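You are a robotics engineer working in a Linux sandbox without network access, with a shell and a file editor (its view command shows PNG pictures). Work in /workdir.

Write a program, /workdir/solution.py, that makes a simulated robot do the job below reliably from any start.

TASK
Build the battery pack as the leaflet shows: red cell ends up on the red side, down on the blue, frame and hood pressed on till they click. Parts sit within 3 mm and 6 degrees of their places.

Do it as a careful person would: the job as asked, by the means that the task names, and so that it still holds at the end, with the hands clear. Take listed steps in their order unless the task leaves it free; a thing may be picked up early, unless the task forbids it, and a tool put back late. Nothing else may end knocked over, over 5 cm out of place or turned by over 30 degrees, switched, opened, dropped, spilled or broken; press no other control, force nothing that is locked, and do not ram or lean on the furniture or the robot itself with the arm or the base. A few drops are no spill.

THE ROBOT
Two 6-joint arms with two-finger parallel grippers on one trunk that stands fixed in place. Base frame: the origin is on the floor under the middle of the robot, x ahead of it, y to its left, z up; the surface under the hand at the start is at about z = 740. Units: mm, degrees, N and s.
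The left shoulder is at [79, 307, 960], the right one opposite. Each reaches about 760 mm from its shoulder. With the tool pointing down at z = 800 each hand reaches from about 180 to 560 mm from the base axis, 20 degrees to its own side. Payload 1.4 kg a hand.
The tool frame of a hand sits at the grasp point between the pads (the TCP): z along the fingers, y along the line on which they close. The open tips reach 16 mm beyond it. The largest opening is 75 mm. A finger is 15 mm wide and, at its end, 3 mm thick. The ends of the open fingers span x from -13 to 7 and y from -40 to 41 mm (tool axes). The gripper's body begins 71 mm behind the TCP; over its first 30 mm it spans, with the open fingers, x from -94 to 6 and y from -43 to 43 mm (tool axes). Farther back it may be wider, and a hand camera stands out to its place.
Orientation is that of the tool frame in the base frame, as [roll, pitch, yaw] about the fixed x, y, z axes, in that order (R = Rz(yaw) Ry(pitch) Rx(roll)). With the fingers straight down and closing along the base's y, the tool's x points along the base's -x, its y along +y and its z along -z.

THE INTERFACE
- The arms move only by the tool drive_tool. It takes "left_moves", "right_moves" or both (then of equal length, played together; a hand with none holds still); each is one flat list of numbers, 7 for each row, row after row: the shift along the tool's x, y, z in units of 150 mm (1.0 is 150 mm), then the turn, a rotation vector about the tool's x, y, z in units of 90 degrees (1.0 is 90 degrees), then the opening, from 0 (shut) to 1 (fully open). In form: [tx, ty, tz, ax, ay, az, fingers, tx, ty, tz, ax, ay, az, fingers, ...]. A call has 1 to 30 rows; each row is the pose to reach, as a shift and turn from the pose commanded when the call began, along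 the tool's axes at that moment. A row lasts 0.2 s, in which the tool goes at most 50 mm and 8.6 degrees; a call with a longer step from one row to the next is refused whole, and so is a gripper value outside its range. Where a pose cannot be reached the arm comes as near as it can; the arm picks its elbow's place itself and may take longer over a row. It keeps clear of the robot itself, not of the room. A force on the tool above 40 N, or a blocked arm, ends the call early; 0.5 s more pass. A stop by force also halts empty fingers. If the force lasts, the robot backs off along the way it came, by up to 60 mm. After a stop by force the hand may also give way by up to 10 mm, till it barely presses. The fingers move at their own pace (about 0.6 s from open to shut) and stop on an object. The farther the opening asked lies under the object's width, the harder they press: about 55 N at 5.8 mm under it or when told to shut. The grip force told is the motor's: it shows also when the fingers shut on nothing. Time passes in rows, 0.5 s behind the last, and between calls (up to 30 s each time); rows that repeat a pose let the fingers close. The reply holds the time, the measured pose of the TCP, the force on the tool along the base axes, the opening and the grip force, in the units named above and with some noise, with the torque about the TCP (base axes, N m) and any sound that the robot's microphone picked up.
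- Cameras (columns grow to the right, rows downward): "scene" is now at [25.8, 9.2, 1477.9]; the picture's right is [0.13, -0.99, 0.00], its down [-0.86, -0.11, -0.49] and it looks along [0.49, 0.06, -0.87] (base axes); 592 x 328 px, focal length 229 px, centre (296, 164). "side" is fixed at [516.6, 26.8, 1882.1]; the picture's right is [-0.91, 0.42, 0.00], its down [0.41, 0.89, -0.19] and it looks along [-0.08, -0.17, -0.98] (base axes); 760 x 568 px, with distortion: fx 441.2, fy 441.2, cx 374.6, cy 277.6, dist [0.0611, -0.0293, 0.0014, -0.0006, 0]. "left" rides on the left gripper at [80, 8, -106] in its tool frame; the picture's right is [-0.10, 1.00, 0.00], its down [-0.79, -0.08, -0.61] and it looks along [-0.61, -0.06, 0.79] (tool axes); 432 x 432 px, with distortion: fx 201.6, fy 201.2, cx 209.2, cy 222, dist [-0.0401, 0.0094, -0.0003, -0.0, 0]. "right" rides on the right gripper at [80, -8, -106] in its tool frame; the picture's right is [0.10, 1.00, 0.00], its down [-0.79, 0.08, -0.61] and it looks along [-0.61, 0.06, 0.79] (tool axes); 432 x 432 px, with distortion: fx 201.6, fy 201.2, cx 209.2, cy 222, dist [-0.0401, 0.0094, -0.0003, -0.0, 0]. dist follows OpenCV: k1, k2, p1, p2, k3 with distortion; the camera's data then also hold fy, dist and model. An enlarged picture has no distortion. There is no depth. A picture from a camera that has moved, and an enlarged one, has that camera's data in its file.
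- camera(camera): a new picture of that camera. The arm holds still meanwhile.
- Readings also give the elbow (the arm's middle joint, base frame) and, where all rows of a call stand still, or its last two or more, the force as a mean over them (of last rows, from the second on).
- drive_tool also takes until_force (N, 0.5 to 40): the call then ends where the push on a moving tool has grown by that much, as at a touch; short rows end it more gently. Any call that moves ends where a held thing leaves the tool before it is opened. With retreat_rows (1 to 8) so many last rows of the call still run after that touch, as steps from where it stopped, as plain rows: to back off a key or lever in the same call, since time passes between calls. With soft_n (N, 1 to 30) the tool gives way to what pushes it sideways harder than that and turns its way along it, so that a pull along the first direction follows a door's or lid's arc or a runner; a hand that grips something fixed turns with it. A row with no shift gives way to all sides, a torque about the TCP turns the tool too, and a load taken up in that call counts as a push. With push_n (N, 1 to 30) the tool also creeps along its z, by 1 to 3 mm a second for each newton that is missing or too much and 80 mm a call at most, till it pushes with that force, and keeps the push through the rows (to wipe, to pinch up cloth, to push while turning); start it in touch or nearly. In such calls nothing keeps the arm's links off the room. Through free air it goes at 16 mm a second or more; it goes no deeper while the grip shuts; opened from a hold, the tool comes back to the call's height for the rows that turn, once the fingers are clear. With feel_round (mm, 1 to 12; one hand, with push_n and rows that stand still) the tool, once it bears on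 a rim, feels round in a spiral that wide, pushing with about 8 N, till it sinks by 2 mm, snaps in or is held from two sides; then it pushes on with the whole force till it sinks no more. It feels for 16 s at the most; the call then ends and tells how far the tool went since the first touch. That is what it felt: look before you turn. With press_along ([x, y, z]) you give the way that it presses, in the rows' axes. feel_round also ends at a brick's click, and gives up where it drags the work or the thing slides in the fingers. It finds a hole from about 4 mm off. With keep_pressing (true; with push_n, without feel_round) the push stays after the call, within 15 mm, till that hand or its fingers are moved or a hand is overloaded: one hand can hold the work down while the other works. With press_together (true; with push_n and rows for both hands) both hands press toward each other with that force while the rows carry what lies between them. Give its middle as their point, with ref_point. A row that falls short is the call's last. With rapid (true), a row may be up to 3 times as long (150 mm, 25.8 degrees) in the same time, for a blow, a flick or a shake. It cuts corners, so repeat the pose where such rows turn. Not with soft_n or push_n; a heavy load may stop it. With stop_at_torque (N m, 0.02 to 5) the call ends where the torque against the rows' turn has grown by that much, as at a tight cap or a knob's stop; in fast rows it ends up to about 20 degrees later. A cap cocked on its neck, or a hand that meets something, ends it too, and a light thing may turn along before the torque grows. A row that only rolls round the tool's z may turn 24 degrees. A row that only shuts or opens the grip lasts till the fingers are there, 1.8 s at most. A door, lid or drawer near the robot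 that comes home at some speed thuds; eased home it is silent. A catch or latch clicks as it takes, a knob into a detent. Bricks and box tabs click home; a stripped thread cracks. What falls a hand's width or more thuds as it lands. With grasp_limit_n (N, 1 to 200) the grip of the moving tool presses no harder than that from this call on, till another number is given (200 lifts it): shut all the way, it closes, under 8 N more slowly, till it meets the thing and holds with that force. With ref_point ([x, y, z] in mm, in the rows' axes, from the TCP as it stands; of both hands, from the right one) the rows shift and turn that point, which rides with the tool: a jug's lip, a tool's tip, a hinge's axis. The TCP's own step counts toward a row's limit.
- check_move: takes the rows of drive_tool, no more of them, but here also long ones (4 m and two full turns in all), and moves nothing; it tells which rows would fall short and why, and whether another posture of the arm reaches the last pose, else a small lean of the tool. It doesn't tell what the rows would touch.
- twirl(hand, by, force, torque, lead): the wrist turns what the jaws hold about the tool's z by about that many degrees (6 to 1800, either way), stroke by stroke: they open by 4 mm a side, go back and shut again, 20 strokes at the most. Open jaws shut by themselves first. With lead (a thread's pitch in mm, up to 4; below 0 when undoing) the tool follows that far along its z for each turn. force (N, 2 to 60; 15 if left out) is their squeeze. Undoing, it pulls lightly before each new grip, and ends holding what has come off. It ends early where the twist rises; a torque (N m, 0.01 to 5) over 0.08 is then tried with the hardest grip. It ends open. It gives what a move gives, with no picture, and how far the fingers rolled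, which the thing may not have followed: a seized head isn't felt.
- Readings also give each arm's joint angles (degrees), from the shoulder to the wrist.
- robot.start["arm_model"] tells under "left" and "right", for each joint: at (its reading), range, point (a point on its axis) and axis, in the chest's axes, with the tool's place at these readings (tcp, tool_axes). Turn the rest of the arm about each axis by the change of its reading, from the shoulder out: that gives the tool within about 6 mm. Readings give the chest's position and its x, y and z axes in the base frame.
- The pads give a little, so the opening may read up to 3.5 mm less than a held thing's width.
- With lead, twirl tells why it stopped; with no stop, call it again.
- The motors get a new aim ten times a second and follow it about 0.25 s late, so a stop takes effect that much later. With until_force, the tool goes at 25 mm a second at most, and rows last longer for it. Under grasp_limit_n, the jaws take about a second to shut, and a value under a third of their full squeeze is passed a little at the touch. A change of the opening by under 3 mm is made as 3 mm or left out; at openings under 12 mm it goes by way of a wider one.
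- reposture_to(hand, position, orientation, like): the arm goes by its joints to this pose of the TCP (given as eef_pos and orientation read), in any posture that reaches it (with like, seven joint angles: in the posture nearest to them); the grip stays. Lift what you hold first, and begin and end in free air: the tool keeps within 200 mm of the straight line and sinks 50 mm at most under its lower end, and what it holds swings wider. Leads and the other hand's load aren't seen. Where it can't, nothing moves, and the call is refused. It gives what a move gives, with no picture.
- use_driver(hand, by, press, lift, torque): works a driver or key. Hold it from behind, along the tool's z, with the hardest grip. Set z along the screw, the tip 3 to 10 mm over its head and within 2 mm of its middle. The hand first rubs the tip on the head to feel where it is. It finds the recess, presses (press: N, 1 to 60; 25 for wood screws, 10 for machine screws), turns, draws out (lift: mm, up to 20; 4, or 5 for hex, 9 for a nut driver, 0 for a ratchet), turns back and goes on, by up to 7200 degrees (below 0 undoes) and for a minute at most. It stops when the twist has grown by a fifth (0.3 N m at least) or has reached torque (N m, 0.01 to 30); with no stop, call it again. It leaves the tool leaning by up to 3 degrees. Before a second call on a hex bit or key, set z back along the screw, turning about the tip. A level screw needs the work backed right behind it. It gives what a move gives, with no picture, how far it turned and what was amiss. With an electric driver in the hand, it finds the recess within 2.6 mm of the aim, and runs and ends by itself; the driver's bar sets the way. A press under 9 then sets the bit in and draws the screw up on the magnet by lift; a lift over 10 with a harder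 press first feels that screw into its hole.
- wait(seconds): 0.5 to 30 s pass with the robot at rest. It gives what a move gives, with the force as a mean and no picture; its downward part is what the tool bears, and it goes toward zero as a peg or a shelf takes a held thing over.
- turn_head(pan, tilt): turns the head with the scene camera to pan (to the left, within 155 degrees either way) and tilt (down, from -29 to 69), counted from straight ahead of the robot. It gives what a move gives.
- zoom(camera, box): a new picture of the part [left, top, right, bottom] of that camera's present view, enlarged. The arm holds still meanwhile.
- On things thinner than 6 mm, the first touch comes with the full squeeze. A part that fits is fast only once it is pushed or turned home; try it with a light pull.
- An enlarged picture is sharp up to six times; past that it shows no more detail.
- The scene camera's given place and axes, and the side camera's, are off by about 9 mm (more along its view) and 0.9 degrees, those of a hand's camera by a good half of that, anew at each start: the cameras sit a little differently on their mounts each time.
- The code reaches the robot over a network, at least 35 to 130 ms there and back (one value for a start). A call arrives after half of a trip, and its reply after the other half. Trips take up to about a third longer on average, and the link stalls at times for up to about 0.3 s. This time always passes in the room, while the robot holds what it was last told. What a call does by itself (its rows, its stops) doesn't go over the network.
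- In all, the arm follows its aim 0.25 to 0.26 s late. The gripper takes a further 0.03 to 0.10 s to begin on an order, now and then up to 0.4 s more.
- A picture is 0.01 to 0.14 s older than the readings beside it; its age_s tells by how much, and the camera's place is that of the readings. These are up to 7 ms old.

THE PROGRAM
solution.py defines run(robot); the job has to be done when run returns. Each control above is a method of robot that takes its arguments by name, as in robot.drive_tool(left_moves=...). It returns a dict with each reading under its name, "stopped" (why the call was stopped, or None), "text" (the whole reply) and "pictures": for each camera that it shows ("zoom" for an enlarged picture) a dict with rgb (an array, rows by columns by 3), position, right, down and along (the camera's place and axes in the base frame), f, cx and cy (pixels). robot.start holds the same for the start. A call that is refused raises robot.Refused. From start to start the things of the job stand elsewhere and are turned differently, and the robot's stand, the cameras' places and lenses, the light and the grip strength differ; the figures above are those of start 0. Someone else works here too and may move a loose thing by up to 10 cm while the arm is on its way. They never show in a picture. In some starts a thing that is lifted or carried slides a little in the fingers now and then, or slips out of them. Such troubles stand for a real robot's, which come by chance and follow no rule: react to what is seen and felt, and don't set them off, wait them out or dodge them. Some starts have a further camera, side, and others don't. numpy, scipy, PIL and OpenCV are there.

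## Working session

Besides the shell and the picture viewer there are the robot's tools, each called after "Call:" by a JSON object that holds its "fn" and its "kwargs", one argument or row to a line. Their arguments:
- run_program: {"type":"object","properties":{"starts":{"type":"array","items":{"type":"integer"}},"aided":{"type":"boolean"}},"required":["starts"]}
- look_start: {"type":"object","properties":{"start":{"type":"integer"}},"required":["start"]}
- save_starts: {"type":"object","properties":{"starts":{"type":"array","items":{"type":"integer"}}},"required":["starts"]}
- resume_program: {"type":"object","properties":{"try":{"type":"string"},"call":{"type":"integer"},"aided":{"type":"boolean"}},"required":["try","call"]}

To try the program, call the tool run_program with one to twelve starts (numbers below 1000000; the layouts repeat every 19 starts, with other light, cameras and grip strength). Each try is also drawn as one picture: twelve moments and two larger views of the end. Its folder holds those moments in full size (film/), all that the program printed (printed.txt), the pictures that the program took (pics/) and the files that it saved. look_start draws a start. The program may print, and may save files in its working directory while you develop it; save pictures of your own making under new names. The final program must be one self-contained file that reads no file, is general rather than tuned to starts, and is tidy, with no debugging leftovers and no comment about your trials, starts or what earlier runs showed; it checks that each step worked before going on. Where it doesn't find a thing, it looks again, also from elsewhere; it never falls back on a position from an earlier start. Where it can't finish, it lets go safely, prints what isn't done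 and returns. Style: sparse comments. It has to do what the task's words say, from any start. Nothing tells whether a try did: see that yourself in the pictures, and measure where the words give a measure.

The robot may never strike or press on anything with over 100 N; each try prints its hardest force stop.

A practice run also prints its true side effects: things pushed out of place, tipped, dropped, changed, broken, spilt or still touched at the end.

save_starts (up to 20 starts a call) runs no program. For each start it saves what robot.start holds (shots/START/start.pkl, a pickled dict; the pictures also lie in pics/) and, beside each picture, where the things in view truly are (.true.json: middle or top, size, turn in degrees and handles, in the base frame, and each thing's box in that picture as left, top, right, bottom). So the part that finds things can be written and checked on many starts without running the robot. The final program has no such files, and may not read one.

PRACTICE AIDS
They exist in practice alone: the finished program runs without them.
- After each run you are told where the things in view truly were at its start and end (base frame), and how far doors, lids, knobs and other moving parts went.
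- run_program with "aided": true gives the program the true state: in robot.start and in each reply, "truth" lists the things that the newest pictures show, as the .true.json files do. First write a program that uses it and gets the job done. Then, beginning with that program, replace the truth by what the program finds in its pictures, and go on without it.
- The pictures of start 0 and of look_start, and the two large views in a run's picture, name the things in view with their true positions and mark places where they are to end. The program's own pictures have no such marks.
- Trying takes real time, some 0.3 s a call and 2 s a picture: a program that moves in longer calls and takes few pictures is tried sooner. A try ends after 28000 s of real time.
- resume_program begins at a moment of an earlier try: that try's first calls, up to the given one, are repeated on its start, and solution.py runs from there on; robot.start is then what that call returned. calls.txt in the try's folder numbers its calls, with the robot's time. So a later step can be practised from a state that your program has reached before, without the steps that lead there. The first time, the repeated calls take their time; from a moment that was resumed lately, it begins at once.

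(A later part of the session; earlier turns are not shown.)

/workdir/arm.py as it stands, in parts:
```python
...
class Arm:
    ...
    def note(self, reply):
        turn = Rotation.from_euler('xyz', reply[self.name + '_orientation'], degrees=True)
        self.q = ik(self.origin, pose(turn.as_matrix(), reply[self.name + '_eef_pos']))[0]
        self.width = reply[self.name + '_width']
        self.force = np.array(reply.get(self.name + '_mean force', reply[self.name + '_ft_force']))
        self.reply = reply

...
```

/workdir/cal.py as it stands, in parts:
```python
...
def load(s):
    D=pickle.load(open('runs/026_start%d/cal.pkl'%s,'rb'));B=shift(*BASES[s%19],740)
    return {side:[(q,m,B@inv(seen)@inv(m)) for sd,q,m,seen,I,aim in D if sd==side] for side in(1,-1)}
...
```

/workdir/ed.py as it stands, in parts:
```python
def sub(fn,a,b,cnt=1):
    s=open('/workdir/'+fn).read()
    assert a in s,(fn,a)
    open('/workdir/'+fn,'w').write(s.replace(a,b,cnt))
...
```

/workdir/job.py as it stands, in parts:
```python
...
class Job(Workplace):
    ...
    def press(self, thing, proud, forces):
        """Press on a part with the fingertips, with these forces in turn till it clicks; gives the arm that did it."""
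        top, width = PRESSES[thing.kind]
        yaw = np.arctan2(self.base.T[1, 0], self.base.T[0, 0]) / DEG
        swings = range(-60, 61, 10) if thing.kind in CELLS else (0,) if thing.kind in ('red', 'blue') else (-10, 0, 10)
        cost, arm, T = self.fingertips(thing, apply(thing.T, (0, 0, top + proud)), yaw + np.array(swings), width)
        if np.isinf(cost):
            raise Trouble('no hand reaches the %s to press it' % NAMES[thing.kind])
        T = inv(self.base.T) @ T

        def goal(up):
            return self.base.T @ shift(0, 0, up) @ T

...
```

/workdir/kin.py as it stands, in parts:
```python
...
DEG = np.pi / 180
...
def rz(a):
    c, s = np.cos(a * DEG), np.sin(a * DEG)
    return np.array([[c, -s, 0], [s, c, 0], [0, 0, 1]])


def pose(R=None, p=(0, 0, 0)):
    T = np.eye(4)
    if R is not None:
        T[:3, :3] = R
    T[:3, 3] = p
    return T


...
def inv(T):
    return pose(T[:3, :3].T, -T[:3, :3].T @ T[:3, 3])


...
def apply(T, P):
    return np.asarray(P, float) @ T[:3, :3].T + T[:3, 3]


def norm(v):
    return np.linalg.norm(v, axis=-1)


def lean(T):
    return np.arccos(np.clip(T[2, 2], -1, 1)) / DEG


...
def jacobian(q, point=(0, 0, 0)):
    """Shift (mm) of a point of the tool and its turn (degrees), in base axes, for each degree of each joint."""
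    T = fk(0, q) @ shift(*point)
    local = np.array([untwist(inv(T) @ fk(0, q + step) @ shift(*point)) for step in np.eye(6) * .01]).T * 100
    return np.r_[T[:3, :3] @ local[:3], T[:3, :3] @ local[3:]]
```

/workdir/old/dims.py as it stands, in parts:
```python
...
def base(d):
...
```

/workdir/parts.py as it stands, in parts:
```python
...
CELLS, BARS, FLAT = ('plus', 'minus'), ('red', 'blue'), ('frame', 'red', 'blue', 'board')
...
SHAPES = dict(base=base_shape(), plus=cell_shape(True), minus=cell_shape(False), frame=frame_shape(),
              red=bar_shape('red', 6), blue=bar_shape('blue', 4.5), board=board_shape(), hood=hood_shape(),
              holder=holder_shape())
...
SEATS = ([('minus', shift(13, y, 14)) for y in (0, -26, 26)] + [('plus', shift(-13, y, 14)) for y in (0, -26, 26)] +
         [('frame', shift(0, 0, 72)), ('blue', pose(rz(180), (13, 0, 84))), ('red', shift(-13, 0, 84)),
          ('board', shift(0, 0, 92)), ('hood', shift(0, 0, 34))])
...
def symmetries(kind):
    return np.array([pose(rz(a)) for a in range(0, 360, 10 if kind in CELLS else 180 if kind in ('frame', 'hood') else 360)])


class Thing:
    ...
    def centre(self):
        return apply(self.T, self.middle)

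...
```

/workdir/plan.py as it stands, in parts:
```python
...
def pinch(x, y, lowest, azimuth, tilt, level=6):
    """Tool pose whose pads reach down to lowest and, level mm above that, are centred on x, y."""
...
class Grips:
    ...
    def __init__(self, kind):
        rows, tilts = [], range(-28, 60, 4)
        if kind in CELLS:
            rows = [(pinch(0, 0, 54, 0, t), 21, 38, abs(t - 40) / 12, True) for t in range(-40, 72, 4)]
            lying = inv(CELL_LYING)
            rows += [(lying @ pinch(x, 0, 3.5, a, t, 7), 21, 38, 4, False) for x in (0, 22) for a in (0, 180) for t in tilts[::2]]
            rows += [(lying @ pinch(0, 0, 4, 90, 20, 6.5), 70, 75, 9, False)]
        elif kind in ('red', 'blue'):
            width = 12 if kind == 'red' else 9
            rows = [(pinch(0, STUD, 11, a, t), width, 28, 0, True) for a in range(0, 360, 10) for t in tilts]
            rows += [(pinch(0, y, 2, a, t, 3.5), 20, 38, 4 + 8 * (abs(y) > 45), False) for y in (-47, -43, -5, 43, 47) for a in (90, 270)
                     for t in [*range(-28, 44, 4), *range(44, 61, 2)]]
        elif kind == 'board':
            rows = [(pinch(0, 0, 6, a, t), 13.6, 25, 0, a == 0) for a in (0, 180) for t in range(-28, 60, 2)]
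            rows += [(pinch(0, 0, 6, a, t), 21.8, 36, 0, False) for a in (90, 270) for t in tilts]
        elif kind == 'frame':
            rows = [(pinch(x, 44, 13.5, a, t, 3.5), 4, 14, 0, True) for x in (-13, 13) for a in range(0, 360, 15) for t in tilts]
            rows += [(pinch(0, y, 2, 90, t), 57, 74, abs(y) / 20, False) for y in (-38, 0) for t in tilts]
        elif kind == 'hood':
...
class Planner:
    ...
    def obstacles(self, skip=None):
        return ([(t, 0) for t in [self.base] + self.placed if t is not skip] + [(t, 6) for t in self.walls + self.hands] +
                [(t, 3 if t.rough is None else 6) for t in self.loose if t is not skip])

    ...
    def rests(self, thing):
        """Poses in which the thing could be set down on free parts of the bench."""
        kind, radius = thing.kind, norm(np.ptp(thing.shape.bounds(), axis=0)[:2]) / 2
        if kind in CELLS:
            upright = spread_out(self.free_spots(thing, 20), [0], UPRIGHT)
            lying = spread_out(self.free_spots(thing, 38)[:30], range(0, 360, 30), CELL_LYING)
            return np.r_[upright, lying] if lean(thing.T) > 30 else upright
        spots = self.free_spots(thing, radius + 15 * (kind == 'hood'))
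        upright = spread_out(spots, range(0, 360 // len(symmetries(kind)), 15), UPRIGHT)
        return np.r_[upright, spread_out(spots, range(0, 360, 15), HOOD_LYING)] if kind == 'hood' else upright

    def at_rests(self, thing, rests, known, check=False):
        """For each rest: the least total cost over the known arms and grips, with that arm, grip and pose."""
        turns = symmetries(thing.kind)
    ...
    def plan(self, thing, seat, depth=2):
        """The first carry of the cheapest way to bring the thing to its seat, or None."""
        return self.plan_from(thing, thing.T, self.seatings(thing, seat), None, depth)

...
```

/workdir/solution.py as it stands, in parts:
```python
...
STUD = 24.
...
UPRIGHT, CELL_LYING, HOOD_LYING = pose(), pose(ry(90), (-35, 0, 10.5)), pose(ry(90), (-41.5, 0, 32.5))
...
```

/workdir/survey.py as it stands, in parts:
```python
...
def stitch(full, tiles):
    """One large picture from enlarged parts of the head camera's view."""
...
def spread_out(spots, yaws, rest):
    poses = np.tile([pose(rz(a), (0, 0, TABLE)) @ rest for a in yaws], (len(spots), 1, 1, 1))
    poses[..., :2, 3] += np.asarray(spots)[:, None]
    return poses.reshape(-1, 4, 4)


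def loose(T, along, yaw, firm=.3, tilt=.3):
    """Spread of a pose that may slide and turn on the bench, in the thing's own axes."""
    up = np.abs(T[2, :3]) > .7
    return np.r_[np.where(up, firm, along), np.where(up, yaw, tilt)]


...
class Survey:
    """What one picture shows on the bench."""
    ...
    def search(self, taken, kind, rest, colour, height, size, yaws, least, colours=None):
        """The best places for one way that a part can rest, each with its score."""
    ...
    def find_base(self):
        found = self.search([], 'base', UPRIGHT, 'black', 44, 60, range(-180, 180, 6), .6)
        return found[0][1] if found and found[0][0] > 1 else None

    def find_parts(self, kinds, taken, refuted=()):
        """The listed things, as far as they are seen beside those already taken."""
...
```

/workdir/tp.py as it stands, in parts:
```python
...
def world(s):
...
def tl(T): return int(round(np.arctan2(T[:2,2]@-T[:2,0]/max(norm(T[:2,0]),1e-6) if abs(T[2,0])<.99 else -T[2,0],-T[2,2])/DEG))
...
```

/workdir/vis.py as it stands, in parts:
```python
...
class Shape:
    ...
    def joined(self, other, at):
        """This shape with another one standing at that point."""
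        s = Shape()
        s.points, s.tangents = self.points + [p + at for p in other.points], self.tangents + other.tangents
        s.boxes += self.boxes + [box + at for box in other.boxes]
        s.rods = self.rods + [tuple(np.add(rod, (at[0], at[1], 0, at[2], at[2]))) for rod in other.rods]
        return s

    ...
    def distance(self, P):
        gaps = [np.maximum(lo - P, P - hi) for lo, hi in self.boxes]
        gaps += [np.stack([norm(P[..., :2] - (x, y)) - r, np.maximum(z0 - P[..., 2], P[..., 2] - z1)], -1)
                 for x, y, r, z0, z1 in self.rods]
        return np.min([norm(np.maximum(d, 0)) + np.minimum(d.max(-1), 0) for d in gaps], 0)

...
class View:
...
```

```bash
cd /workdir && cat vis.py && cat kin.py && cat tl.py tp.py sv.py build.py dr.py sm.py lg
```

```text
from kin import *  #dev


class Shape:
    """Boxes and upright rods, with the edges and colours that a picture shows of them."""

    def __init__(self):
        self.points, self.tangents, self.boxes, self.rods, self.paints = [], [], [], [], []

    def paint(self, colour, weight, points, normals=(0, 0, 1)):
        points = np.array(points, float)
        self.paints.append((colour, weight, points, np.broadcast_to(normals, points.shape)))

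    def line(self, a, b, gap=2.5):
        a, b = np.array(a, float), np.array(b, float)
        n = max(1, int(norm(b - a) / gap + .37))
        self.points += list(a + np.outer((np.arange(n) + .5) / n, b - a))
        self.tangents += [(b - a) / norm(b - a)] * n

    def rect(self, x0, x1, y0, y1, z, gap=2.5):
        corners = [(x0, y0, z), (x1, y0, z), (x1, y1, z), (x0, y1, z)]
        for i in range(4):
            self.line(corners[i - 1], corners[i], gap)

    def ring(self, x, y, z, r, n=24):
        for a in np.arange(n) * 2 * np.pi / n:
            self.points.append(np.array([x + r * np.cos(a), y + r * np.sin(a), z]))
            self.tangents.append(np.array([-np.sin(a), np.cos(a), 0]))

    def box(self, x0, x1, y0, y1, z0, z1, edges='tbv', gap=2.5):
        """edges: those of the top (t), of the bottom (b) and the vertical ones (v)."""
        self.boxes.append(np.array([[min(x0, x1), min(y0, y1), z0], [max(x0, x1), max(y0, y1), z1]], float))
        if 't' in edges:
            self.rect(x0, x1, y0, y1, z1, gap)
        if 'b' in edges:
            self.rect(x0, x1, y0, y1, z0, gap)
        if 'v' in edges:
            for x, y, _ in grid((x0, x1), (y0, y1), 0):
                self.line((x, y, z0), (x, y, z1), gap * .7)

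    def rod(self, x, y, r, z0, z1):
        self.rods.append((x, y, r, z0, z1))

    def joined(self, other, at):
        """This shape with another one standing at that point."""
        s = Shape()
        s.points, s.tangents = self.points + [p + at for p in other.points], self.tangents + other.tangents
        s.boxes += self.boxes + [box + at for box in other.boxes]
        s.rods = self.rods + [tuple(np.add(rod, (at[0], at[1], 0, at[2], at[2]))) for rod in other.rods]
        return s

    def above(self, z):
        """The boxes and rods that reach over this height."""
        s = Shape()
        s.boxes, s.rods = [box for box in self.boxes if box[1, 2] > z], self.rods
        return s

    def edges(self, eye):
        points, tangents = list(self.points), list(self.tangents)
        for x, y, r, z0, z1 in self.rods:
            d = eye[:2] - (x, y)
            middle, half = np.arctan2(d[1], d[0]), np.arccos(min(1, r / norm(d)))
            n = int((z1 - z0) / 1.7 + .37)
            for a in (middle - half, middle + half):
                points += [(x + r * np.cos(a), y + r * np.sin(a), z0 + (z1 - z0) * (k + .5) / n) for k in range(n)]
                tangents += [(0, 0, 1.)] * n
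        return np.array(points), np.array(tangents)

    def hides(self, eye, P, grow=-.25):
        d = P - eye
        d = np.where(np.abs(d) < 1e-9, 1e-9, d)
        end = 1 - (.8 + 2 * max(grow, 0)) / norm(d)
        out = np.zeros(len(P), bool)
        for lo, hi in self.boxes:
            a, b = (lo - grow - eye) / d, (hi + grow - eye) / d
            out |= np.maximum(np.minimum(a, b).max(1), 0) < np.minimum(np.maximum(a, b).min(1), end)
        A = (d[:, :2] ** 2).sum(1)
        for x, y, r, z0, z1 in self.rods:
            e = eye[:2] - (x, y)
            B = d[:, :2] @ e
            s = np.sqrt(np.maximum(B * B - A * (e @ e - (r + grow) ** 2), 0))
            a, b = (z0 - grow - eye[2]) / d[:, 2], (z1 + grow - eye[2]) / d[:, 2]
            enter = np.maximum(np.maximum((-B - s) / A, np.minimum(a, b)), 0)
            out |= enter < np.minimum(np.minimum((s - B) / A, np.maximum(a, b)), end)
        return out

    def distance(self, P):
        gaps = [np.maximum(lo - P, P - hi) for lo, hi in self.boxes]
        gaps += [np.stack([norm(P[..., :2] - (x, y)) - r, np.maximum(z0 - P[..., 2], P[..., 2] - z1)], -1)
                 for x, y, r, z0, z1 in self.rods]
        return np.min([norm(np.maximum(d, 0)) + np.minimum(d.max(-1), 0) for d in gaps], 0)

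    def bounds(self):
        corners = self.boxes + [np.array([[x - r, y - r, z0], [x + r, y + r, z1]]) for x, y, r, z0, z1 in self.rods]
        return np.min(corners, (0, 1)), np.max(corners, (0, 1))

    def corners(self):
        return grid(*np.transpose(self.bounds()))


def ramp(x, lo, hi):
    return np.clip((x - lo) / (hi - lo), 0, 1).astype(np.float32)


def camera_pose(picture):
    u, _, v = np.linalg.svd(np.array([picture['right'], picture['down'], picture['along']]).T)
    return pose(u @ v, picture['position'])


class View:
    def __init__(self, picture):
        self.rgb, self.f, self.centre = picture['rgb'], picture['f'], np.array([picture['cx'], picture['cy']]) - .5
        self.cam = camera_pose(picture)
        self.size = np.array(self.rgb.shape[1::-1])
        self.img = cv2.GaussianBlur(self.rgb.astype(np.float32), (0, 0), .9)
        self.gx = cv2.Sobel(self.img, cv2.CV_32F, 1, 0, scale=.125)
        self.gy = cv2.Sobel(self.img, cv2.CV_32F, 0, 1, scale=.125)
        self.level = cv2.GaussianBlur(self.img.mean(2), (0, 0), 2) + 25
        self.edge_maps = []

    def colours(self, bench):
        """How much each pixel looks like each colour, given the colour of the bench top."""
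        r, g, b = np.moveaxis(self.img / bench.astype(np.float32) + .08, 2, 0)
        s = (r + g + b) / 3
        grey = ramp((np.maximum(np.maximum(r, g), b) - np.minimum(np.minimum(r, g), b)) / s, .42, .28)
        tint = (b - r) / s
        return dict(red=ramp((r - 1.25 * np.maximum(g, b)) / s, .15, .5),
                    blue=ramp((b - np.maximum(r, g)) / s, .22, .5),
                    green=ramp((g - r) / s, .12, .3) * ramp((g - b) / s, -.1, 0),
                    yellow=ramp((g - b) / s, .3, .55) * ramp((r - g) / s, 0, .15),
                    white=ramp(s, 1.35, 1.7) * grey, black=ramp(s, .75, .6) * grey,
                    clear=ramp(tint, .05, .13) * ramp(tint, .55, .4) * ramp((b - g) / s, -.01, .04),
                    bench=ramp(np.hypot(r - g, b - g) / s, .13, .08) * ramp(s, .55, .65) * ramp(s, 1.6, 1.45))

    def pixel(self, X):
        return X[..., :2] / np.maximum(X[..., 2:], 1) * self.f + self.centre

    def inside(self, uv, rim=3):
        return ((uv > rim) & (uv < self.size - 1 - rim)).all(-1)

    @staticmethod
    def sample(img, uv):
        uv = uv.astype(np.float32)
        return cv2.remap(img, uv[..., 0], uv[..., 1], cv2.INTER_LINEAR, borderMode=cv2.BORDER_REPLICATE)

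    @staticmethod
    def strength(across, along, level):
        w = np.maximum(across - 1.5 * along - .6, 0) / level
        return w * w / (w * w + .045 ** 2)

    def peaks(self, uv, n, reach):
        """Offsets and strengths of the edges that cross each normal."""
        s = np.arange(-reach - 1, reach + 2.)
        t = n[:, ::-1] * (-1, 1)
        at = uv[:, None] + s[None, :, None] * n[:, None]
        gx = sum(self.sample(self.gx, at + k * t[:, None]) for k in (-1.5, 0, 1.5)) / 3
        gy = sum(self.sample(self.gy, at + k * t[:, None]) for k in (-1.5, 0, 1.5)) / 3
        across, along = (norm(gx * d[:, None, :1] + gy * d[:, None, 1:]) for d in (n, t))
        a, b, c = across[:, :-2], across[:, 1:-1], across[:, 2:]
        top = (b > a) & (b >= c) & self.inside(at[:, 1:-1])
        return (s[1:-1] + top * .5 * (a - c) / np.minimum(a - 2 * b + c, -1e-6),
                top * self.strength(across, along, self.sample(self.level, at))[:, 1:-1])

    def edge_map(self, k):
        """Nearness of edges whose normal points the k-th of eight ways."""
        for a in np.arange(len(self.edge_maps), 8) * np.pi / 8:
            c, s = np.float32(np.cos(a)), np.float32(np.sin(a))
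            w = self.strength(norm(self.gx * c + self.gy * s), norm(self.gy * c - self.gx * s), self.level)
            w = cv2.GaussianBlur(cv2.dilate(w, np.ones((3, 3))), (0, 0), 1.2)
            self.edge_maps.append(w - .5 * cv2.GaussianBlur(w, (0, 0), 7))
        return self.edge_maps[k]


def painted(view, maps, shape, poses):
    """How well the colours in the picture agree with the shape at each of these poses (camera frame)."""
    total = np.zeros(len(poses))
    for colour, weight, P, N in shape.paints:
        turned = poses[:, :3, :3].transpose(0, 2, 1)
        X = P @ turned + poses[:, None, :3, 3]
        uv = view.pixel(X)
        u, v = np.moveaxis(np.clip(np.round(uv), 0, view.size - 1).astype(int), 2, 0)
        seen = (((N @ turned) * X).sum(2) < -.15 * norm(X)) & view.inside(uv, 0)
        total += weight * ((maps[colour][v, u] * seen).sum(1) + .2) / (seen.sum(1) + .5)
    return total


def visible(view, shape, T, others=()):
    """Edge points of the shape at T (camera frame) that nothing hides, with their pixels and normals."""
    eye = inv(T)[:3, 3]
    P, tangents = shape.edges(eye)
    X = apply(T, P)
    uv = view.pixel(X)
    t = view.pixel(X + .1 * tangents @ T[:3, :3].T) - uv
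    ok = (X[:, 2] > 20) & view.inside(uv) & (norm(t) * X[:, 2] > .025 * view.f) & ~shape.hides(eye, P)
    for other, at in others:
        ok[ok] = ~other.hides(inv(at)[:3, 3], apply(inv(at), X[ok]), .4)
    return P[ok], uv[ok], (t[ok] / norm(t[ok])[:, None])[:, ::-1] * (-1, 1)


def match(offsets, strengths, guess, sigma):
    k = strengths * np.exp(-.5 * ((offsets - guess[:, None]) / sigma) ** 2)
    total = k.sum(1) + 1e-9
    return (k * offsets).sum(1) / total, total / (total + .15)


def refine(view, shape, T, spread, others=(), reach=(8, 4, 3), prior=None):
    """Fit a pose to the picture's edges; spread is how far (mm, degrees) it may lie from the prior.

    Gives the pose, the share of the edges that were found, and the information matrix of the fit.
    """
    prior = T if prior is None else prior
    stiff = np.diag(1 / np.square(spread))
    for r in reach:
        P, uv, n = visible(view, shape, T, others)
        if len(P) < 12:
            return T, 0., stiff
        offsets, strengths = view.peaks(uv, n, r)
        X = apply(T, P)
        slope = np.c_[n, -(n * X[:, :2]).sum(1) / X[:, 2]] * view.f / X[:, 2:] @ T[:3, :3]
        J, x, x0 = np.c_[slope, np.cross(P, slope) * DEG], np.zeros(6), untwist(inv(T) @ prior)
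        for sigma in np.geomspace(r * .55, max(.8, r * .2), 6):
            target, weight = match(offsets, strengths, J @ x, sigma)
            weighted = J.T * weight / (4 * sigma ** 2)
            information = weighted @ J + stiff
            x = np.linalg.solve(information, weighted @ target + stiff @ x0)
        T = T @ twist(x)
    return T, float(match(offsets, strengths, J @ x, 1.)[1].mean()), information


def slide(view, shape, poses, span, others=()):
    """Of these poses, each slid across the picture by up to span pixels, the one whose edges agree best."""
    span = int(np.clip(span, 3, 150))
    pad = span + 1
    maps = [np.pad(view.edge_map(k), pad) for k in range(8)]
    g = np.arange(-span, span + 1) / span
    bias = 1 - .1 * (g[:, None] ** 2 + g ** 2)
    best = (0, poses[0])
    for T in poses:
        P, uv, n = visible(view, shape, T, others)
        if len(P) < 12:
            continue
        ways = np.round(np.arctan2(n[:, 1], n[:, 0]) / np.pi * 8).astype(int) % 8
        total = bias * sum(maps[k][v:v + 2 * span + 1, u:u + 2 * span + 1]
                           for (u, v), k in zip(np.round(uv).astype(int) + 1, ways)) / (len(P) + 20)
        v, u = np.unravel_index(total.argmax(), total.shape)
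        if total[v, u] > best[0]:
            step = np.array([u - span, v - span, 0]) * apply(T, P)[:, 2].mean() / view.f
            best = (total[v, u], shift(*step) @ T)
    return best[1]
"""Builds the battery pack: cells, frame, bus bars, board and hood, each guided home by a hand camera."""
import re

import cv2
import numpy as np
from scipy.linalg import block_diag
from scipy.spatial.transform import Rotation

DEG = np.pi / 180
TABLE = 740.
JOINT_LOW = np.array([-140, -88, 2, -88, -80, -118])
JOINT_HIGH = np.array([140, 118, 175, 88, 80, 118])
STIFFNESS = np.array([80, 80, 80, 10, 10, 10]) * 1000 * DEG ** 2  # N mm for a degree squared
WRIST = np.array([44, 0, 166.3])
LINK_RADII = [50, 50, 50, 50, 36, 36]


def rx(a):
    c, s = np.cos(a * DEG), np.sin(a * DEG)
    return np.array([[1, 0, 0], [0, c, -s], [0, s, c]])


def ry(a):
    c, s = np.cos(a * DEG), np.sin(a * DEG)
    return np.array([[c, 0, s], [0, 1, 0], [-s, 0, c]])


def rz(a):
    c, s = np.cos(a * DEG), np.sin(a * DEG)
    return np.array([[c, -s, 0], [s, c, 0], [0, 0, 1]])


def pose(R=None, p=(0, 0, 0)):
    T = np.eye(4)
    if R is not None:
        T[:3, :3] = R
    T[:3, 3] = p
    return T


def shift(x, y, z):
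    return pose(None, (x, y, z))


def inv(T):
    return pose(T[:3, :3].T, -T[:3, :3].T @ T[:3, 3])


def twist(v):
    return pose(Rotation.from_rotvec(np.array(v[3:], float), degrees=True).as_matrix(), v[:3])


def untwist(T):
    return np.r_[T[:3, 3], Rotation.from_matrix(T[:3, :3]).as_rotvec(degrees=True)]


def apply(T, P):
    return np.asarray(P, float) @ T[:3, :3].T + T[:3, 3]


def norm(v):
    return np.linalg.norm(v, axis=-1)


def lean(T):
    return np.arccos(np.clip(T[2, 2], -1, 1)) / DEG


def grid(xs, ys, zs):
    return np.array(np.meshgrid(xs, ys, zs, indexing='ij'), float).reshape(3, -1).T


def tool(azimuth, tilt, roll=0):
    """Fingers down, then tilted outward toward the azimuth."""
    return rz(azimuth) @ ry(180 - tilt) @ rz(roll)


def fk(foot, q):
    """Pose of the tool of an arm whose first joint stands at foot."""
    R = rz(q[0])
    p = foot + R @ (20, 0, 0)
    for angle, link in zip(q[1:4], ((0, 0, 264), (-60, 0, 245), (0, 0, 74))):
        R = R @ ry(angle)
        p = p + R @ link
    R = R @ rx(q[4]) @ rz(q[5])
    return pose(R, p + R @ WRIST)


def ik(foot, T):
    """Joint angles for one pose or many, and how much room (about mm) they leave to the arm's limits."""
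    R = T[..., :3, :3]
    x, y, z = np.moveaxis(T[..., :3, 3] - R @ WRIST - foot, -1, 0)
    azimuth = np.arctan2(y, x)
    c, s = np.cos(azimuth)[..., None], np.sin(azimuth)[..., None]
    ahead, left = c * R[..., 0, :] + s * R[..., 1, :], c * R[..., 1, :] - s * R[..., 0, :]
    pitch = np.arctan2(ahead[..., 2], R[..., 2, 2]) % (2 * np.pi)
    r, z = np.hypot(x, y) - 20 - 74 * np.sin(pitch), z - 74 * np.cos(pitch)
    upper, fore, span = 264, 252.24, np.hypot(r, z)
    bend = np.arccos(np.clip((span ** 2 - upper ** 2 - fore ** 2) / (2 * upper * fore), -1, 1))
    shoulder = np.arctan2(r, z) - np.arctan2(fore * np.sin(bend), upper + fore * np.cos(bend))
    elbow = bend + 13.76 * DEG
    q = np.stack([azimuth, shoulder, elbow, pitch - shoulder - elbow, -np.arcsin(np.clip(left[..., 2], -1, 1)),
                  np.arctan2(left[..., 0], left[..., 1])], -1) / DEG
    return q, np.minimum(upper + fore - span, 2 * np.minimum(q - JOINT_LOW, JOINT_HIGH - q).min(-1))


def links(foot, q):
    """Middles of spheres with LINK_RADII that fill the forearm and the wrist's motor, for one posture or many."""
    azimuth, shoulder, elbow, wrist = np.moveaxis(q[..., :4, None] * DEG, -2, 0)
    fore, hand, motor = np.array([(0, 84, 168, 252, 252, 252), (0, 0, 0, 0, 74, 74), (0, 0, 0, 0, 45, 80)])
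    bend, pitch = shoulder + elbow - 13.76 * DEG, shoulder + elbow + wrist
    r = 20 + 264 * np.sin(shoulder) + fore * np.sin(bend) + hand * np.sin(pitch) - motor * np.cos(pitch)
    z = 264 * np.cos(shoulder) + fore * np.cos(bend) + hand * np.cos(pitch) + motor * np.sin(pitch)
    return foot + np.stack([r * np.cos(azimuth), r * np.sin(azimuth), z], -1)


def jacobian(q, point=(0, 0, 0)):
    """Shift (mm) of a point of the tool and its turn (degrees), in base axes, for each degree of each joint."""
    T = fk(0, q) @ shift(*point)
    local = np.array([untwist(inv(T) @ fk(0, q + step) @ shift(*point)) for step in np.eye(6) * .01]).T * 100
    return np.r_[T[:3, :3] @ local[:3], T[:3, :3] @ local[3:]]
from survey import *
from dev import *
for fn in sys.argv[1:]:
    S=Survey(View(stitch(*pickle.load(open(fn,'rb'))[:2])));b=S.find_base();t0=time.time()
    if not b: print(fn,'no base');continue
    found=S.find_parts([k for k,_ in SEATS]+['holder'],[b]);out=[]
    f=lambda t:'%s%s z%.0f %.2f+%.2f'%(t.kind[:2],'L' if lean(t.T)>45 else '',t.centre[2]-740,t.note[0],t.note[1])
    for t in found:
        riv=sorted([(s,u) for s,u in S.all if s>1.15 and u is not t and u.kind not in('hood','holder') and not u.is_like(t) and S.overlap(u,t)],key=lambda c:-c[0])
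        if (riv or lean(t.T)>45 or sum(t.note)<1.35) and t.kind not in('hood','holder'):
            out.append('%s %s{%s}'%(np.round(t.centre[:2]).astype(int).tolist(),f(t),', '.join(f(u) for s,u in riv[:2])))
    print(fn[5:],len(found),'%.0fs'%(time.time()-t0),'; '.join(out))
from plan import *
from dev import *
class A:
    def __init__(s,side): s.side=side;s.foot=np.array([60,300*side,960.]);s.mount=pose(ry(-37.7)@rz(90),(80,8*side,-106));s.hand=Hand(s.mount);s.shunned=[];s.name='L' if side>0 else 'R';s.tcp=fk(s.foot,np.array([85*side,-10,80,75,0,0.]));s.parked=True
    def azimuth(s,p): return np.arctan2(p[1]-300*s.side,p[0]-60)/DEG
    def reach(s,T): return ik(s.foot,T)
def world(s):
    P=Planner();P.arms=[A(1),A(-1)];tr=truth(s);P.base=[t for t in tr if t.kind=='base'][0];P.loose=[t for t in tr if t.kind!='base'];bx,by=P.base.T[:2,3]
    w=Shape();w.box(0,200,-214,214,-10,300,'');P.walls=[Thing('wall',pose(ry(24),(bx+110,by,740)),w)]
    for side in(-1,1):
        w=Shape()
        for back,top in ((0,85),(20,175),(120,240)): w.box(0,500,side*back,side*350,0,top,'')
        P.walls.append(Thing('wall',shift(bx-114,by+side*521,740),w))
    P.bench=np.array([(bx-510,by-690),(900,by-690),(900,by+690),(bx-510,by+690)],np.float32)
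    return P
def tl(T): return int(round(np.arctan2(T[:2,2]@-T[:2,0]/max(norm(T[:2,0]),1e-6) if abs(T[2,0])<.99 else -T[2,0],-T[2,2])/DEG))
if __name__=='__main__':
  for s in map(int,sys.argv[1:]):
    P=world(s);out=[];t0=time.time()
    for kind,seat in SEATS:
        c=[t for t in P.loose if t.kind==kind]
        if not c: out.append(kind+':none');continue
        hops=[(P.plan(t,seat,0),t) for t in c];hops=[h for h in hops if h[0]]
        t=min(hops,key=lambda h:h[0].cost)[1] if hops else c[0];txt=''
        for k in range(5):
            h=P.plan(t,seat)
            if not h: txt+='FAIL'+str(np.round(t.centre[:2]).astype(int));break
            txt+=f'{h.arm.name}{tl(h.source@h.grip) if not h.tow else ("W" if h.width<5 else "H")+str(np.round(ik(h.arm.foot,h.source@h.grip)[0]).astype(int).tolist())+str(np.round(ik(h.arm.foot,h.target@h.grip)[0]).astype(int).tolist())}';t.T=h.target
            if h.final: txt+=f'({h.cost:.0f})';break
            txt+='>'
        P.loose.remove(t);t.T=P.base.T@seat;P.placed.append(t);out.append(kind[:2]+':'+txt)
    print(s,'%.0fs'%(time.time()-t0),' '.join(out),flush=True)
# sv.py OUT file.pkl[:x,y] ... crops of survey pictures round a table point
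from survey import *
from dev import *
ims=[]
for a in sys.argv[2:]:
    fn,_,p=a.partition(':');v=View(stitch(*pickle.load(open(fn,'rb'))[:2]))
    im=(255*(v.rgb/255.)**.8).astype(np.uint8)
    if p:
        p=[float(x) for x in p.split(',')];u,w=v.pixel(apply(inv(v.cam),(p[0],p[1],750))).astype(int);h=int(p[2]) if len(p)>2 else 110
        im=cv2.resize(np.pad(im,((h,h),(h,h),(0,0)))[w:w+2*h,u:u+2*h],(440,440),interpolation=cv2.INTER_CUBIC)
    ims.append(im)
sheet(ims,sys.argv[1],min(3,len(ims)))
import sys,re
final=len(sys.argv)>1 and sys.argv[1]=='final'
out=[]
for m in 'kin vis parts survey plan arm eyes job'.split():
    lines=open(f'/workdir/{m}.py').read().split('\n')
    lines=[l for l in lines if not re.match(r'from \w+ import \*  #dev',l) and not (final and l.endswith('#dev'))]
    out.append('\n'.join(lines).strip('\n'))
    if m=='kin' and not final: out.append("import sys,glob;sys.path.insert(0,'/workdir')\nfrom trace_ import *\nSTOP=SKIP=FROM=0;DROP={};DROPPED=[];DROPAT=(.3,.8);PLAN={}\n"+';'.join(sys.argv[2:])+"\nglobals().update(PLAN.get(int(os.getcwd().split('start')[-1]),{}) if 'start' in os.getcwd() else {})")
open('/workdir/solution.py','w').write('\n\n\n'.join(out)+'\n')
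# dr.py RUN_start : troubles with the truth of moved things at the next survey
import sys,re
prev=None
for l in open('/workdir/runs/%s/log.txt'%sys.argv[1]):
    l=l.strip()
    if l.startswith('truth'):
        n,t=l.split(' ',2)[1:];t=eval(t)
        ch=[x for x in t if prev is not None and not any(x[0]==y[0] and max(abs(a-b) for a,b in zip(x[1],y[1]))<2 for y in prev) and not (x[0]=='pack' and x[1][2]==789)]
        if ch: print('   T%s'%n,ch)
        prev=t
    elif l.startswith('survey'):
        s=eval(l[7:]);odd=[x for x in s if (x[2]>5 and x[0]!='hood')]
        print('   S',len(s),odd)
    elif re.match('TROUBLE|PROPPED|found|TAKE',l): print(l[:100])
"""sm.py RUN : one line per start"""
import sys,glob,re
for d in sorted(glob.glob('/workdir/runs/%s_*'%sys.argv[1]),key=lambda d:int(d.split('start')[1])):
    L=open(d+'/log.txt').read().split('\n');out=[];cur=''
    for l in L:
        if l.startswith('TAKE'): w=l.split();out.append(w[1][:2]+w[2][0].upper()+('' if w[3]=='final' else 'T>' if w[3]=='tow' else '>'))
        elif l.startswith('  TEXT'): cur=cur[-300:]+l
        elif l.startswith('PRESS'): out[-1]+='P'
        elif l.startswith('  sunk'): out[-1]+='.'
        elif l.startswith('  SLIP'): out[-1]+='~'
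        elif l.startswith('  GATE'): out[-1]+='g'
        elif l.startswith('TROUBLE'):
            t=('DROP' if 'left the tool' in cur else 'BLOCK' if 'blocked' in cur else 'FORCE') if 'stopped' in l else re.sub(r'the |\[.*','',l[8:]).strip();cur=''
            t='[%s]'%t
            if out and out[-1].startswith(t): out[-1]+='+'
            else: out.append(t)
        elif l.startswith('END'): out.append(l)
    print(d.split('start')[1]+':',' '.join(out))
#!/bin/bash
# lg RUN [from-pattern] : compact log
f=$(ls -d /workdir/runs/$1* | tail -1)/log.txt
if [ -n "$2" ]; then sed -n "/$2/,\$p" $f; else cat $f; fi | grep -v "${V:-offset\|  mv \|LAG}" | sed 's/  */ /g;s/\[ /[/g' | cut -c1-170
```

```bash
cd /workdir && python3 dr.py 034_start52 | cut -c1-260 | sed -n 1,40p; python3 dr.py 034_start54 | cut -c1-260 | grep "T[0-9]" | head; cat dev.py trace_.py
```

```text
   S 12 []
TAKE minus left final q [ 29.9   20.86 127.96  -8.92  -0.02  -0.11] cost 3.13 [68.9]
TAKE minus left final q [ 14.74  14.66 136.26 -10.92  -3.28  -4.12] cost 3.32 [121.4]
TAKE minus left final q [ 24.17   9.75 142.97 -12.62  -3.68  -4.53] cost 3.39 [169.1]
TAKE plus left final q [  9.55  29.78 114.35  -4.17  -0.24  -0.38] cost 2.77 [223.1]
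TAKE plus left final q [ -4.66  10.06 144.11 -14.11   3.42   4.1 ] cost 3.17 [259.9]
TAKE plus left final q [37.4  53.52 73.87  8.63 -1.69 -1.98] cost 3.34 [300.4]
TAKE frame left final q [-38.41  53.97  89.43 -14.42 -12.71  -9.98] cost 2.84 [350.4]
TROUBLE forced drop [372.1]
   T1 [('spac', [611, 66, 749], 0, -93)]
   S 6 []
TAKE frame left final q [-22.8   52.42  89.17  -8.05 -14.8  -13.4 ] cost 2.72 [385.7]
TAKE blue left stage q [-19.07  33.73 110.29  29.3    9.89  56.05] cost 16.19 [495.6]
TROUBLE forced drop [530.9]
   T2 [('bus', [437, 172, 754], 0, 156), ('spac', [630, 260, 822], 0, -90)]
   S 5 []
TAKE blue left final q [ -6.04  37.01 109.47  31.24  39.97  86.81] cost 4.89 [543.7]
TAKE red right stage q [22.79 47.5  85.3  41.5   5.66 45.26] cost 15.77 [612.0]
TROUBLE forced drop [647.8]
   T3 [('bus', [327, -121, 750], 90, 106), ('bus', [642, 260, 838], 0, -90)]
   S 3 []
TROUBLE the red bus bar is not seen [724.7]
   S 3 []
TROUBLE the red bus bar is not seen [800.8]
   S 3 []
TROUBLE the red bus bar is not seen [876.7]
   S 3 []
TROUBLE the red bus bar is not seen [951.0]
   S 3 []
TROUBLE the red bus bar is not seen [1025.8]
   S 3 []
TROUBLE the red bus bar is not seen [1101.6]
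   S 3 []
TROUBLE the red bus bar is not seen [1181.8]
   S 3 []
found by hand red [ 333.15 -121.55  753.28] 0.02
TAKE red left final q [-59.01  37.97 116.36 -17.26 -10.74 -11.36] cost 5.43 [1260.0]
TROUBLE the red bus bar is not where it was [1280.7]
   S 3 []
found by hand red [ 333.18 -121.63  753.32] 0.02
   T1 [('spac', [569, -190, 749], 0, -87)]
   T2 [('bus', [405, -290, 754], 0, 119), ('spac', [580, -40, 822], 0, -90)]
   T3 [('bus', [426, -307, 750], 90, 111), ('bus', [592, -40, 838], 0, -90)]
   T15 [('pack', [666, -275, 773], 90, 9)]
   T24 [('pack', [669, -275, 773], 90, 9)]
import pickle,sys,json,glob,time
from parts import *
from PIL import Image
np.set_printoptions(precision=2,suppress=True,linewidth=200)
BASES={0:(580,-40),1:(580,10),2:(580,-90),3:(630,-140),4:(630,60),5:(680,60),6:(630,60),7:(630,-40),8:(680,-40),9:(630,160),10:(680,-40),11:(630,-90),12:(580,-40),13:(630,-140),14:(630,260),15:(630,60),16:(580,-40),17:(630,10),18:(630,60)}
def conv(t):
    n,c,y=t['name'],t['centre'],t['yaw'];p=(c[0],c[1],740)
    if 'cell' in n and 'holder' not in n: return Thing('minus',shift(c[0],c[1],744)) if t['tilt']>90 else Thing('plus',shift(*p))
    for k,kind,a in (('holder','holder',90),('frame','frame',90),('red bus','red',90),('blue bus','blue',-90),('board','board',90)):
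        if k in n: return Thing(kind,pose(rz(y+a),p))
    if 'hood' in n: return Thing('hood',pose(rz(y-90)@ry(90),(c[0],c[1],772.5))@shift(0,0,-49.5))
def truth(s):
    seen={}
    for f in sorted(glob.glob(f'/workdir/shots/{s%19}/pics/*.true.json')):
        for t in json.load(open(f))['things']: seen[(t['name'],tuple(t['centre']))]=t
    out=[x for x in map(conv,seen.values()) if x]+[Thing('base',shift(*BASES[s%19],740))]
    if not any(t.kind=='holder' for t in out):
        c=[t for t in seen.values() if 'cell' in t['name'] and t['tilt']>90];m=np.mean([t['centre'] for t in c],0);R=rz(c[0]['yaw']+90)
        out.append(Thing('holder',pose(R,(m[0],m[1],740))@shift(-8.3,0,0)))
    return out
def draw(v,items,k=1.5):
    im=cv2.resize((255*(v.rgb/255.)**.7).astype(np.uint8),None,fx=k,fy=k,interpolation=cv2.INTER_CUBIC)
    for i,(s,T,*o) in enumerate(items):
        for u in visible(v,s,T,*o)[1]: cv2.circle(im,tuple(np.round(((u+.5)*k-.5)*8).astype(int)),6,[(255,0,255),(255,255,0),(0,255,255)][i%3],-1,cv2.LINE_AA,3)
    return im
def sheet(ims,out,cols=3):
    h=max(i.shape[0] for i in ims);w=max(i.shape[1] for i in ims);M=np.zeros((h*((len(ims)+cols-1)//cols),w*cols,3),np.uint8)
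    for k,i in enumerate(ims): M[k//cols*h:k//cols*h+i.shape[0],k%cols*w:k%cols*w+i.shape[1]]=i
    Image.fromarray(M).save(out)
import numpy as np,os,pickle,time
from dev import draw
from PIL import Image
_log=open('log.txt','w');_n=[0];T0=time.time();now=[0]
def log(*a,level=1):
    a=[('%.2f'%x if isinstance(x,(float,np.floating)) else x) for x in a]
    print(*a,file=_log,flush=True)
def snap(tag,view,items):
    _n[0]+=1;os.makedirs('s',exist_ok=True);Image.fromarray(draw(view,items,1.25)).save('s/%03d_%s.jpg'%(_n[0],tag),quality=88);return _n[0]
def truths(r):
    t=r.get('truth',[]);t=t.get('things',t) if isinstance(t,dict) else t
    return [(x['name'].split()[-2][:4],[round(c) for c in x['centre']],round(x.get('tilt',0)),round(x['yaw'])) for x in t if x['name']!='thing']
KNOWN=('time_s','left_','right_','chest','head ','right joints','left joints','stops so far')
def extra(r):
    now[0]=r['time_s']
    for l in r['text'].split('\n'):
        if l and not l.startswith(KNOWN): log('  TEXT',r['time_s'],l[:300])
```

```bash
cd /workdir && cat > tb.py <<'EOF'
# tb.py RUN_start:survey:filled ... : survey with part of the pack filled
from survey import *
from dev import *
for a in sys.argv[1:]:
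    run,n,filled=a.split(':');filled=int(filled)
    S0=Survey(View(stitch(*pickle.load(open(f'runs/{run}/survey0.pkl','rb'))[:2])));b=S0.find_base()
    pack=[b]
    for kind,seat in SEATS[:filled]:
        if kind in CELLS or kind=='frame': b.shape=b.shape.joined(SHAPES[kind],seat[:3,3])
        else: pack.append(Thing(kind,b.T@seat))
    S=Survey(View(stitch(*pickle.load(open(f'runs/{run}/survey{n}.pkl','rb'))[:2])));t0=time.time()
    found=S.find_parts([k for k,_ in SEATS[filled:]]+['holder'],pack)
    f=lambda t:'%s%s up%+.0f z%.0f %.2f+%.2f'%(t.kind[:2],'L' if lean(t.T)>45 else '',t.T[2,0],t.centre[2]-740,t.note[0],t.note[1])
    out=[]
    for t in found:
        riv=sorted([(s,u) for s,u in S.all if s>1.0 and u is not t and u.kind==t.kind],key=lambda c:-c[0])
        if t.kind in BARS: out.append('%s yaw %.0f %s{%s}'%(np.round(t.centre[:2]).astype(int).tolist(),np.arctan2(t.T[1,1],t.T[0,1])/DEG,f(t),', '.join(f(u) for s,u in riv[:3])))
    print(a,len(found),'%.0fs'%(time.time()-t0),'; '.join(out))
EOF
python3 tb.py 034_start52:3:8 034_start54:3:8 034_start53:7:8 034_start52:2:7 034_start54:2:7; python3 dr.py 034_start53 | grep "T[0-9]" | cut -c1-200
```

```text
034_start52:3:8 4 6s [347, -105] yaw -74 reL up-1 z10 0.62+0.99{reL up+1 z10 0.50+0.90}
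034_start54:3:8 4 6s [414, -317] yaw -69 reL up-1 z10 0.64+1.03{reL up+1 z10 0.53+0.90}
034_start53:7:8 4 5s [531, -212] yaw 146 reL up+1 z75 0.61+0.87{reL up+1 z10 0.62+0.84, reL up-1 z75 0.59+0.86, reL up-1 z10 0.59+0.84}
034_start52:2:7 5 7s [461, 191] yaw 156 bl up+0 z13 0.78+1.01{}; [481, -78] yaw -113 re up-0 z13 0.76+1.05{reL up+1 z10 0.59+0.66, reL up-1 z10 0.49+0.71}
034_start54:2:7 5 6s [424, -477] yaw -112 re up-0 z13 0.75+1.07{reL up-1 z10 0.44+0.67, reL up+1 z10 0.41+0.69}; [393, -299] yaw 119 bl up+0 z13 0.74+1.01{blL up-1 z10 0.38+0.66}
   T1 [('spac', [567, -62, 755], 7, -123)]
   T4 [('spac', [556, -77, 754], 6, -135)]
   T5 [('spac', [410, 31, 749], 0, -106)]
   T6 [('bus', [438, -50, 754], 0, -36), ('spac', [630, 60, 822], 0, -90)]
   T7 [('bus', [549, -203, 815], 90, -34), ('bus', [643, 60, 838], 0, -90)]
   T43 [('bus', [440, -145, 754], 0, -39), ('pack', [546, -239, 773], 90, -44)]
   T44 [('bus', [616, 60, 838], 0, -90), ('circ', [526, 124, 749], 0, -127)]
   T45 [('circ', [628, 60, 842], 0, -91), ('pack', [533, -77, 773], 90, -46)]
```

```bash
cd /workdir && cat ed.py tc.py && python3 - <<'EOF'
from ed import *
sub('plan.py',"""        elif kind in ('red', 'blue'):
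            width = 12 if kind == 'red' else 9
            rows = [(pinch(0, STUD, 11, a, t), width, 28, 0, True) for a in range(0, 360, 10) for t in tilts]
""","""        elif kind in BARS:
            width = 12 if kind == 'red' else 9
            rows = [(pinch(0, STUD, 11, a, t), width, 28, 0, True) for a in range(0, 360, 10) for t in tilts]
            rows += [(pinch(0, STUD, 13, a, t), width, 28, 4, False) for a in (0, 180) for t in (*range(-60, -28, 4), 60, 64, 68)]
            rows += [(inv(rest) @ pinch(0, y, 8, a, t), 8, 26, 4, False) for rest in BAR_FALLEN.values() for y in (-30, -5)
                     for a in (90, 270) for t in tilts[::2]]
""")
sub('plan.py',"""        upright = spread_out(spots, range(0, 360 // len(symmetries(kind)), 15), UPRIGHT)
        return np.r_[upright, spread_out(spots, range(0, 360, 15), HOOD_LYING)] if kind == 'hood' else upright
""","""        upright = spread_out(spots, range(0, 360 // len(symmetries(kind)), 15), UPRIGHT)
        if kind in BARS and lean(thing.T) > 60:
            return np.r_[upright, spread_out(spots, range(0, 360, 15), BAR_FALLEN[np.sign(thing.T[2, 0])])]
        return np.r_[upright, spread_out(spots, range(0, 360, 15), HOOD_LYING)] if kind == 'hood' else upright
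""")
sub('job.py',"thing.kind in ('red', 'blue')","thing.kind in BARS")
EOF
cat > tf.py <<'EOF'
# tf.py SEED N : planner on fallen bars
from tp import *
rng=np.random.default_rng(int(sys.argv[1]))
for n in range(int(sys.argv[2])):
    s=rng.integers(19);P=world(s);kind=rng.choice(BARS);k=[i for i,(kk,_) in enumerate(SEATS) if kk==kind][0]
    for kk,seat in SEATS[:k]:
        c=[t for t in P.loose if t.kind==kk]
        if c: P.loose.remove(c[0]);c[0].T=P.base.T@seat;P.placed.append(c[0])
    c=[t for t in P.loose if t.kind==kind]
    if not c: continue
    t=c[0]
    while True:
        xy=np.array([rng.uniform(320,640),rng.uniform(-350,350)])
        if min(o.shape.distance(apply(inv(o.T),np.r_[xy,750])) for o,_ in P.obstacles(t))>55: break
    t.T=pose(rz(rng.uniform(0,360)),(*xy,740))@BAR_FALLEN[rng.choice((-1,1))];txt='';t0=time.time()
    for j in range(6):
        h=P.plan(t,SEATS[k][1])
        if not h: txt+='FAIL';break
        txt+=f'{h.arm.name}w{h.width:.0f}:{tl(h.source@h.grip)}/{tl(h.target@h.grip)}{"f" if lean(h.target)>45 else ""}({h.cost:.0f})';t.T=h.target
        if h.final: break
        txt+=' > '
    print(s,kind,xy.round(),'%.0fs'%(time.time()-t0),txt,flush=True)
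EOF
python3 tf.py 1 10
```

```text
def sub(fn,a,b,cnt=1):
    s=open('/workdir/'+fn).read()
    assert a in s,(fn,a)
    open('/workdir/'+fn,'w').write(s.replace(a,b,cnt))
def between(fn,a,b,new):
    s=open('/workdir/'+fn).read();i=s.index(a);j=s.index(b,i) if b else len(s)
    open('/workdir/'+fn,'w').write(s[:i]+new+s[j:])
from tp import *
rng=np.random.default_rng(int(sys.argv[1]))
for k in range(int(sys.argv[2])):
    s=rng.integers(19);P=world(s);t=[t for t in P.loose if t.kind=='minus'][0]
    while True:
        x,y=rng.uniform(250,720),rng.uniform(-300,560);a=rng.uniform(0,360);T=pose(rz(a),(x,y,740))@CELL_LYING
        if P.room(apply(T,[[(0,0,z) for z in (0,35,70)]]),10,1,t)[0]>0.4: break
    t.T=T;txt='';t0=time.time()
    for j in range(4):
        h=P.plan(t,SEATS[0][1])
        if not h: txt+='FAIL';break
        txt+=f'{h.arm.name}{tl(h.source@h.grip)}w{h.width:.0f}({h.cost:.0f})';t.T=h.target
        if h.final: break
        txt+='>' if lean(t.T)<10 else '~'
    print(s,int(x),int(y),int(a),'r',int(np.hypot(x-60,abs(y)-300)),'room %.0f'%min(o.shape.distance(apply(inv(o.T),apply(T,[(0,0,z) for z in (0,35,70)]))).min()-10.5 for o,_ in P.obstacles(t)),txt,'%.0fs'%(time.time()-t0),flush=True)
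8 blue [451.  35.] 0s Lw8:20/20f(25) > Rw9:-34/56(8)
14 blue [426. 202.] 0s Lw9:-34/56(14)
2 red [363. -68.] 1s Rw8:20/20f(46) > Rw12:-34/56(29) > Lw12:48/48(5)
4 red [410. -10.] 2s Rw8:20/20f(38) > Rw12:-38/52(21) > Lw12:44/44(4)
14 blue [ 409. -238.] 1s Rw8:4/4f(36) > Rw9:-38/52(19) > Lw9:40/40(4)
9 red [333.  20.] 1s Lw8:12/12f(22) > Lw12:-38/52(5)
6 red [ 510. -168.] 1s Rw12:-38/52(20) > Lw12:44/44(4)
9 blue [ 561. -246.] 0s Rw9:-38/52(19) > Lw9:48/48(3)
1 blue [596. 264.] 0s FAIL
5 blue [527. 154.] 1s Lw8:12/12f(43) > Lw9:-38/52(26) > Lw9:56/56(9)
```

```bash
cd /workdir && grep -m3 -A1 "  see .* base" runs/034_start47/log.txt | cut -c1-260; cat > bs.py <<'EOF'
from kin import *
import sys,glob
num=lambda s:np.array(s.split(),float)
for d in sorted(sum((glob.glob('runs/%s_*'%r) for r in sys.argv[1:]),[])):
    cur={};tr={};last=None;out=[];arm=None
    for l in open(d+'/log.txt'):
        w=l.split()
        if l.startswith('  see'): last=(w[2],w[3],float(w[5]))
        elif l.startswith('      offset'):
            b=num(re.search(r'\[(.*?)\]',l).group(1));cur[last[0]]=b
            if last[1]=='base' and last[2]>.62: tr[last[0]]=b
        elif l.startswith('TAKE'): arm=w[2][0]
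        elif l.startswith('survey'): cur=dict(tr)
        elif l.startswith('INSERT'):
            q=num(re.search(r'\[(.*?)\]',l).group(1));e=cur[arm]-tr[arm]
            out.append('%.0f'%norm(jacobian(q)[:3]@e[:6]+e[6:]))
        elif l.startswith('TROUBLE the base is'): out.append('!')
    print(d[5:],' '.join(out))
EOF
python3 bs.py 032 033 034
```

```text
  see 2 l base q 0.78 moved [ -5.74 -14.42   6.48   0.65  -2.31  -2.97]
      offset [ 0.23  0.15  0.19  1.72  0.59 -2.32  8.26  2.85  0.01] at [631.66 156.33 740.18] left [-0.29  0.04  0.27  0.03 -0.02  0.01]
--
  see 3 l base q 0.76 moved [ 3.14 -1.08  2.63  0.04 -0.82  0.1 ]
      offset [ 0.14  0.25  0.35  1.97  0.41 -3.17  8.81  3.63  0.58] at [631.21 157.1  740.18] left [ 0.13 -0.03 -0.07  0.01 -0.11  0.04]
--
  see 4 l base q 0.80 moved [-1.01  5.48 -1.64  0.09  0.39  0.29]
      offset [-0.38  0.16  0.23  1.89  0.23 -3.67  8.88  3.66  0.14] at [631.25 157.64 740.18] left [ 0.02  0.   -0.07 -0.07  0.03 -0.06]
032_start33 2 2 0 2 3 3 3 3 7 1 5
032_start34 2 3 2 2 1 2 2 3 4 2 6
032_start35 5 1 3 3 1 1 4 2 4 3 8
032_start36 3 2 2 1 3 1 4 2 5 3 2
032_start37 1 3 2 24 ! 3 2 2 3 1 1 4 3 4
032_start39 5 4 2 2 1 1 3 4 3 3 6
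032_start44 6 2 2 2 1 1 2 4 3 2 5
032_start49 3 3 5 3 2 5 3 3
033_start38 4 2
033_start40 2 1
033_start41 0 4
033_start43 0 2 2 1 3
034_start45 1 0 5 1 4 6
034_start46 4 1 4 1 3 9
034_start47 1 4 3 3 35 ! 1 7
034_start50 1 2 3 1 25 ! 3 9
034_start51 4 4 2 2 9 11
034_start52 3 2 0 2 3 4 1 2
034_start53 1 2 3 2 2 3 24 ! 16 ! 1 2 4 1 2
034_start54 5 2 2 1 1 1 3 2
```

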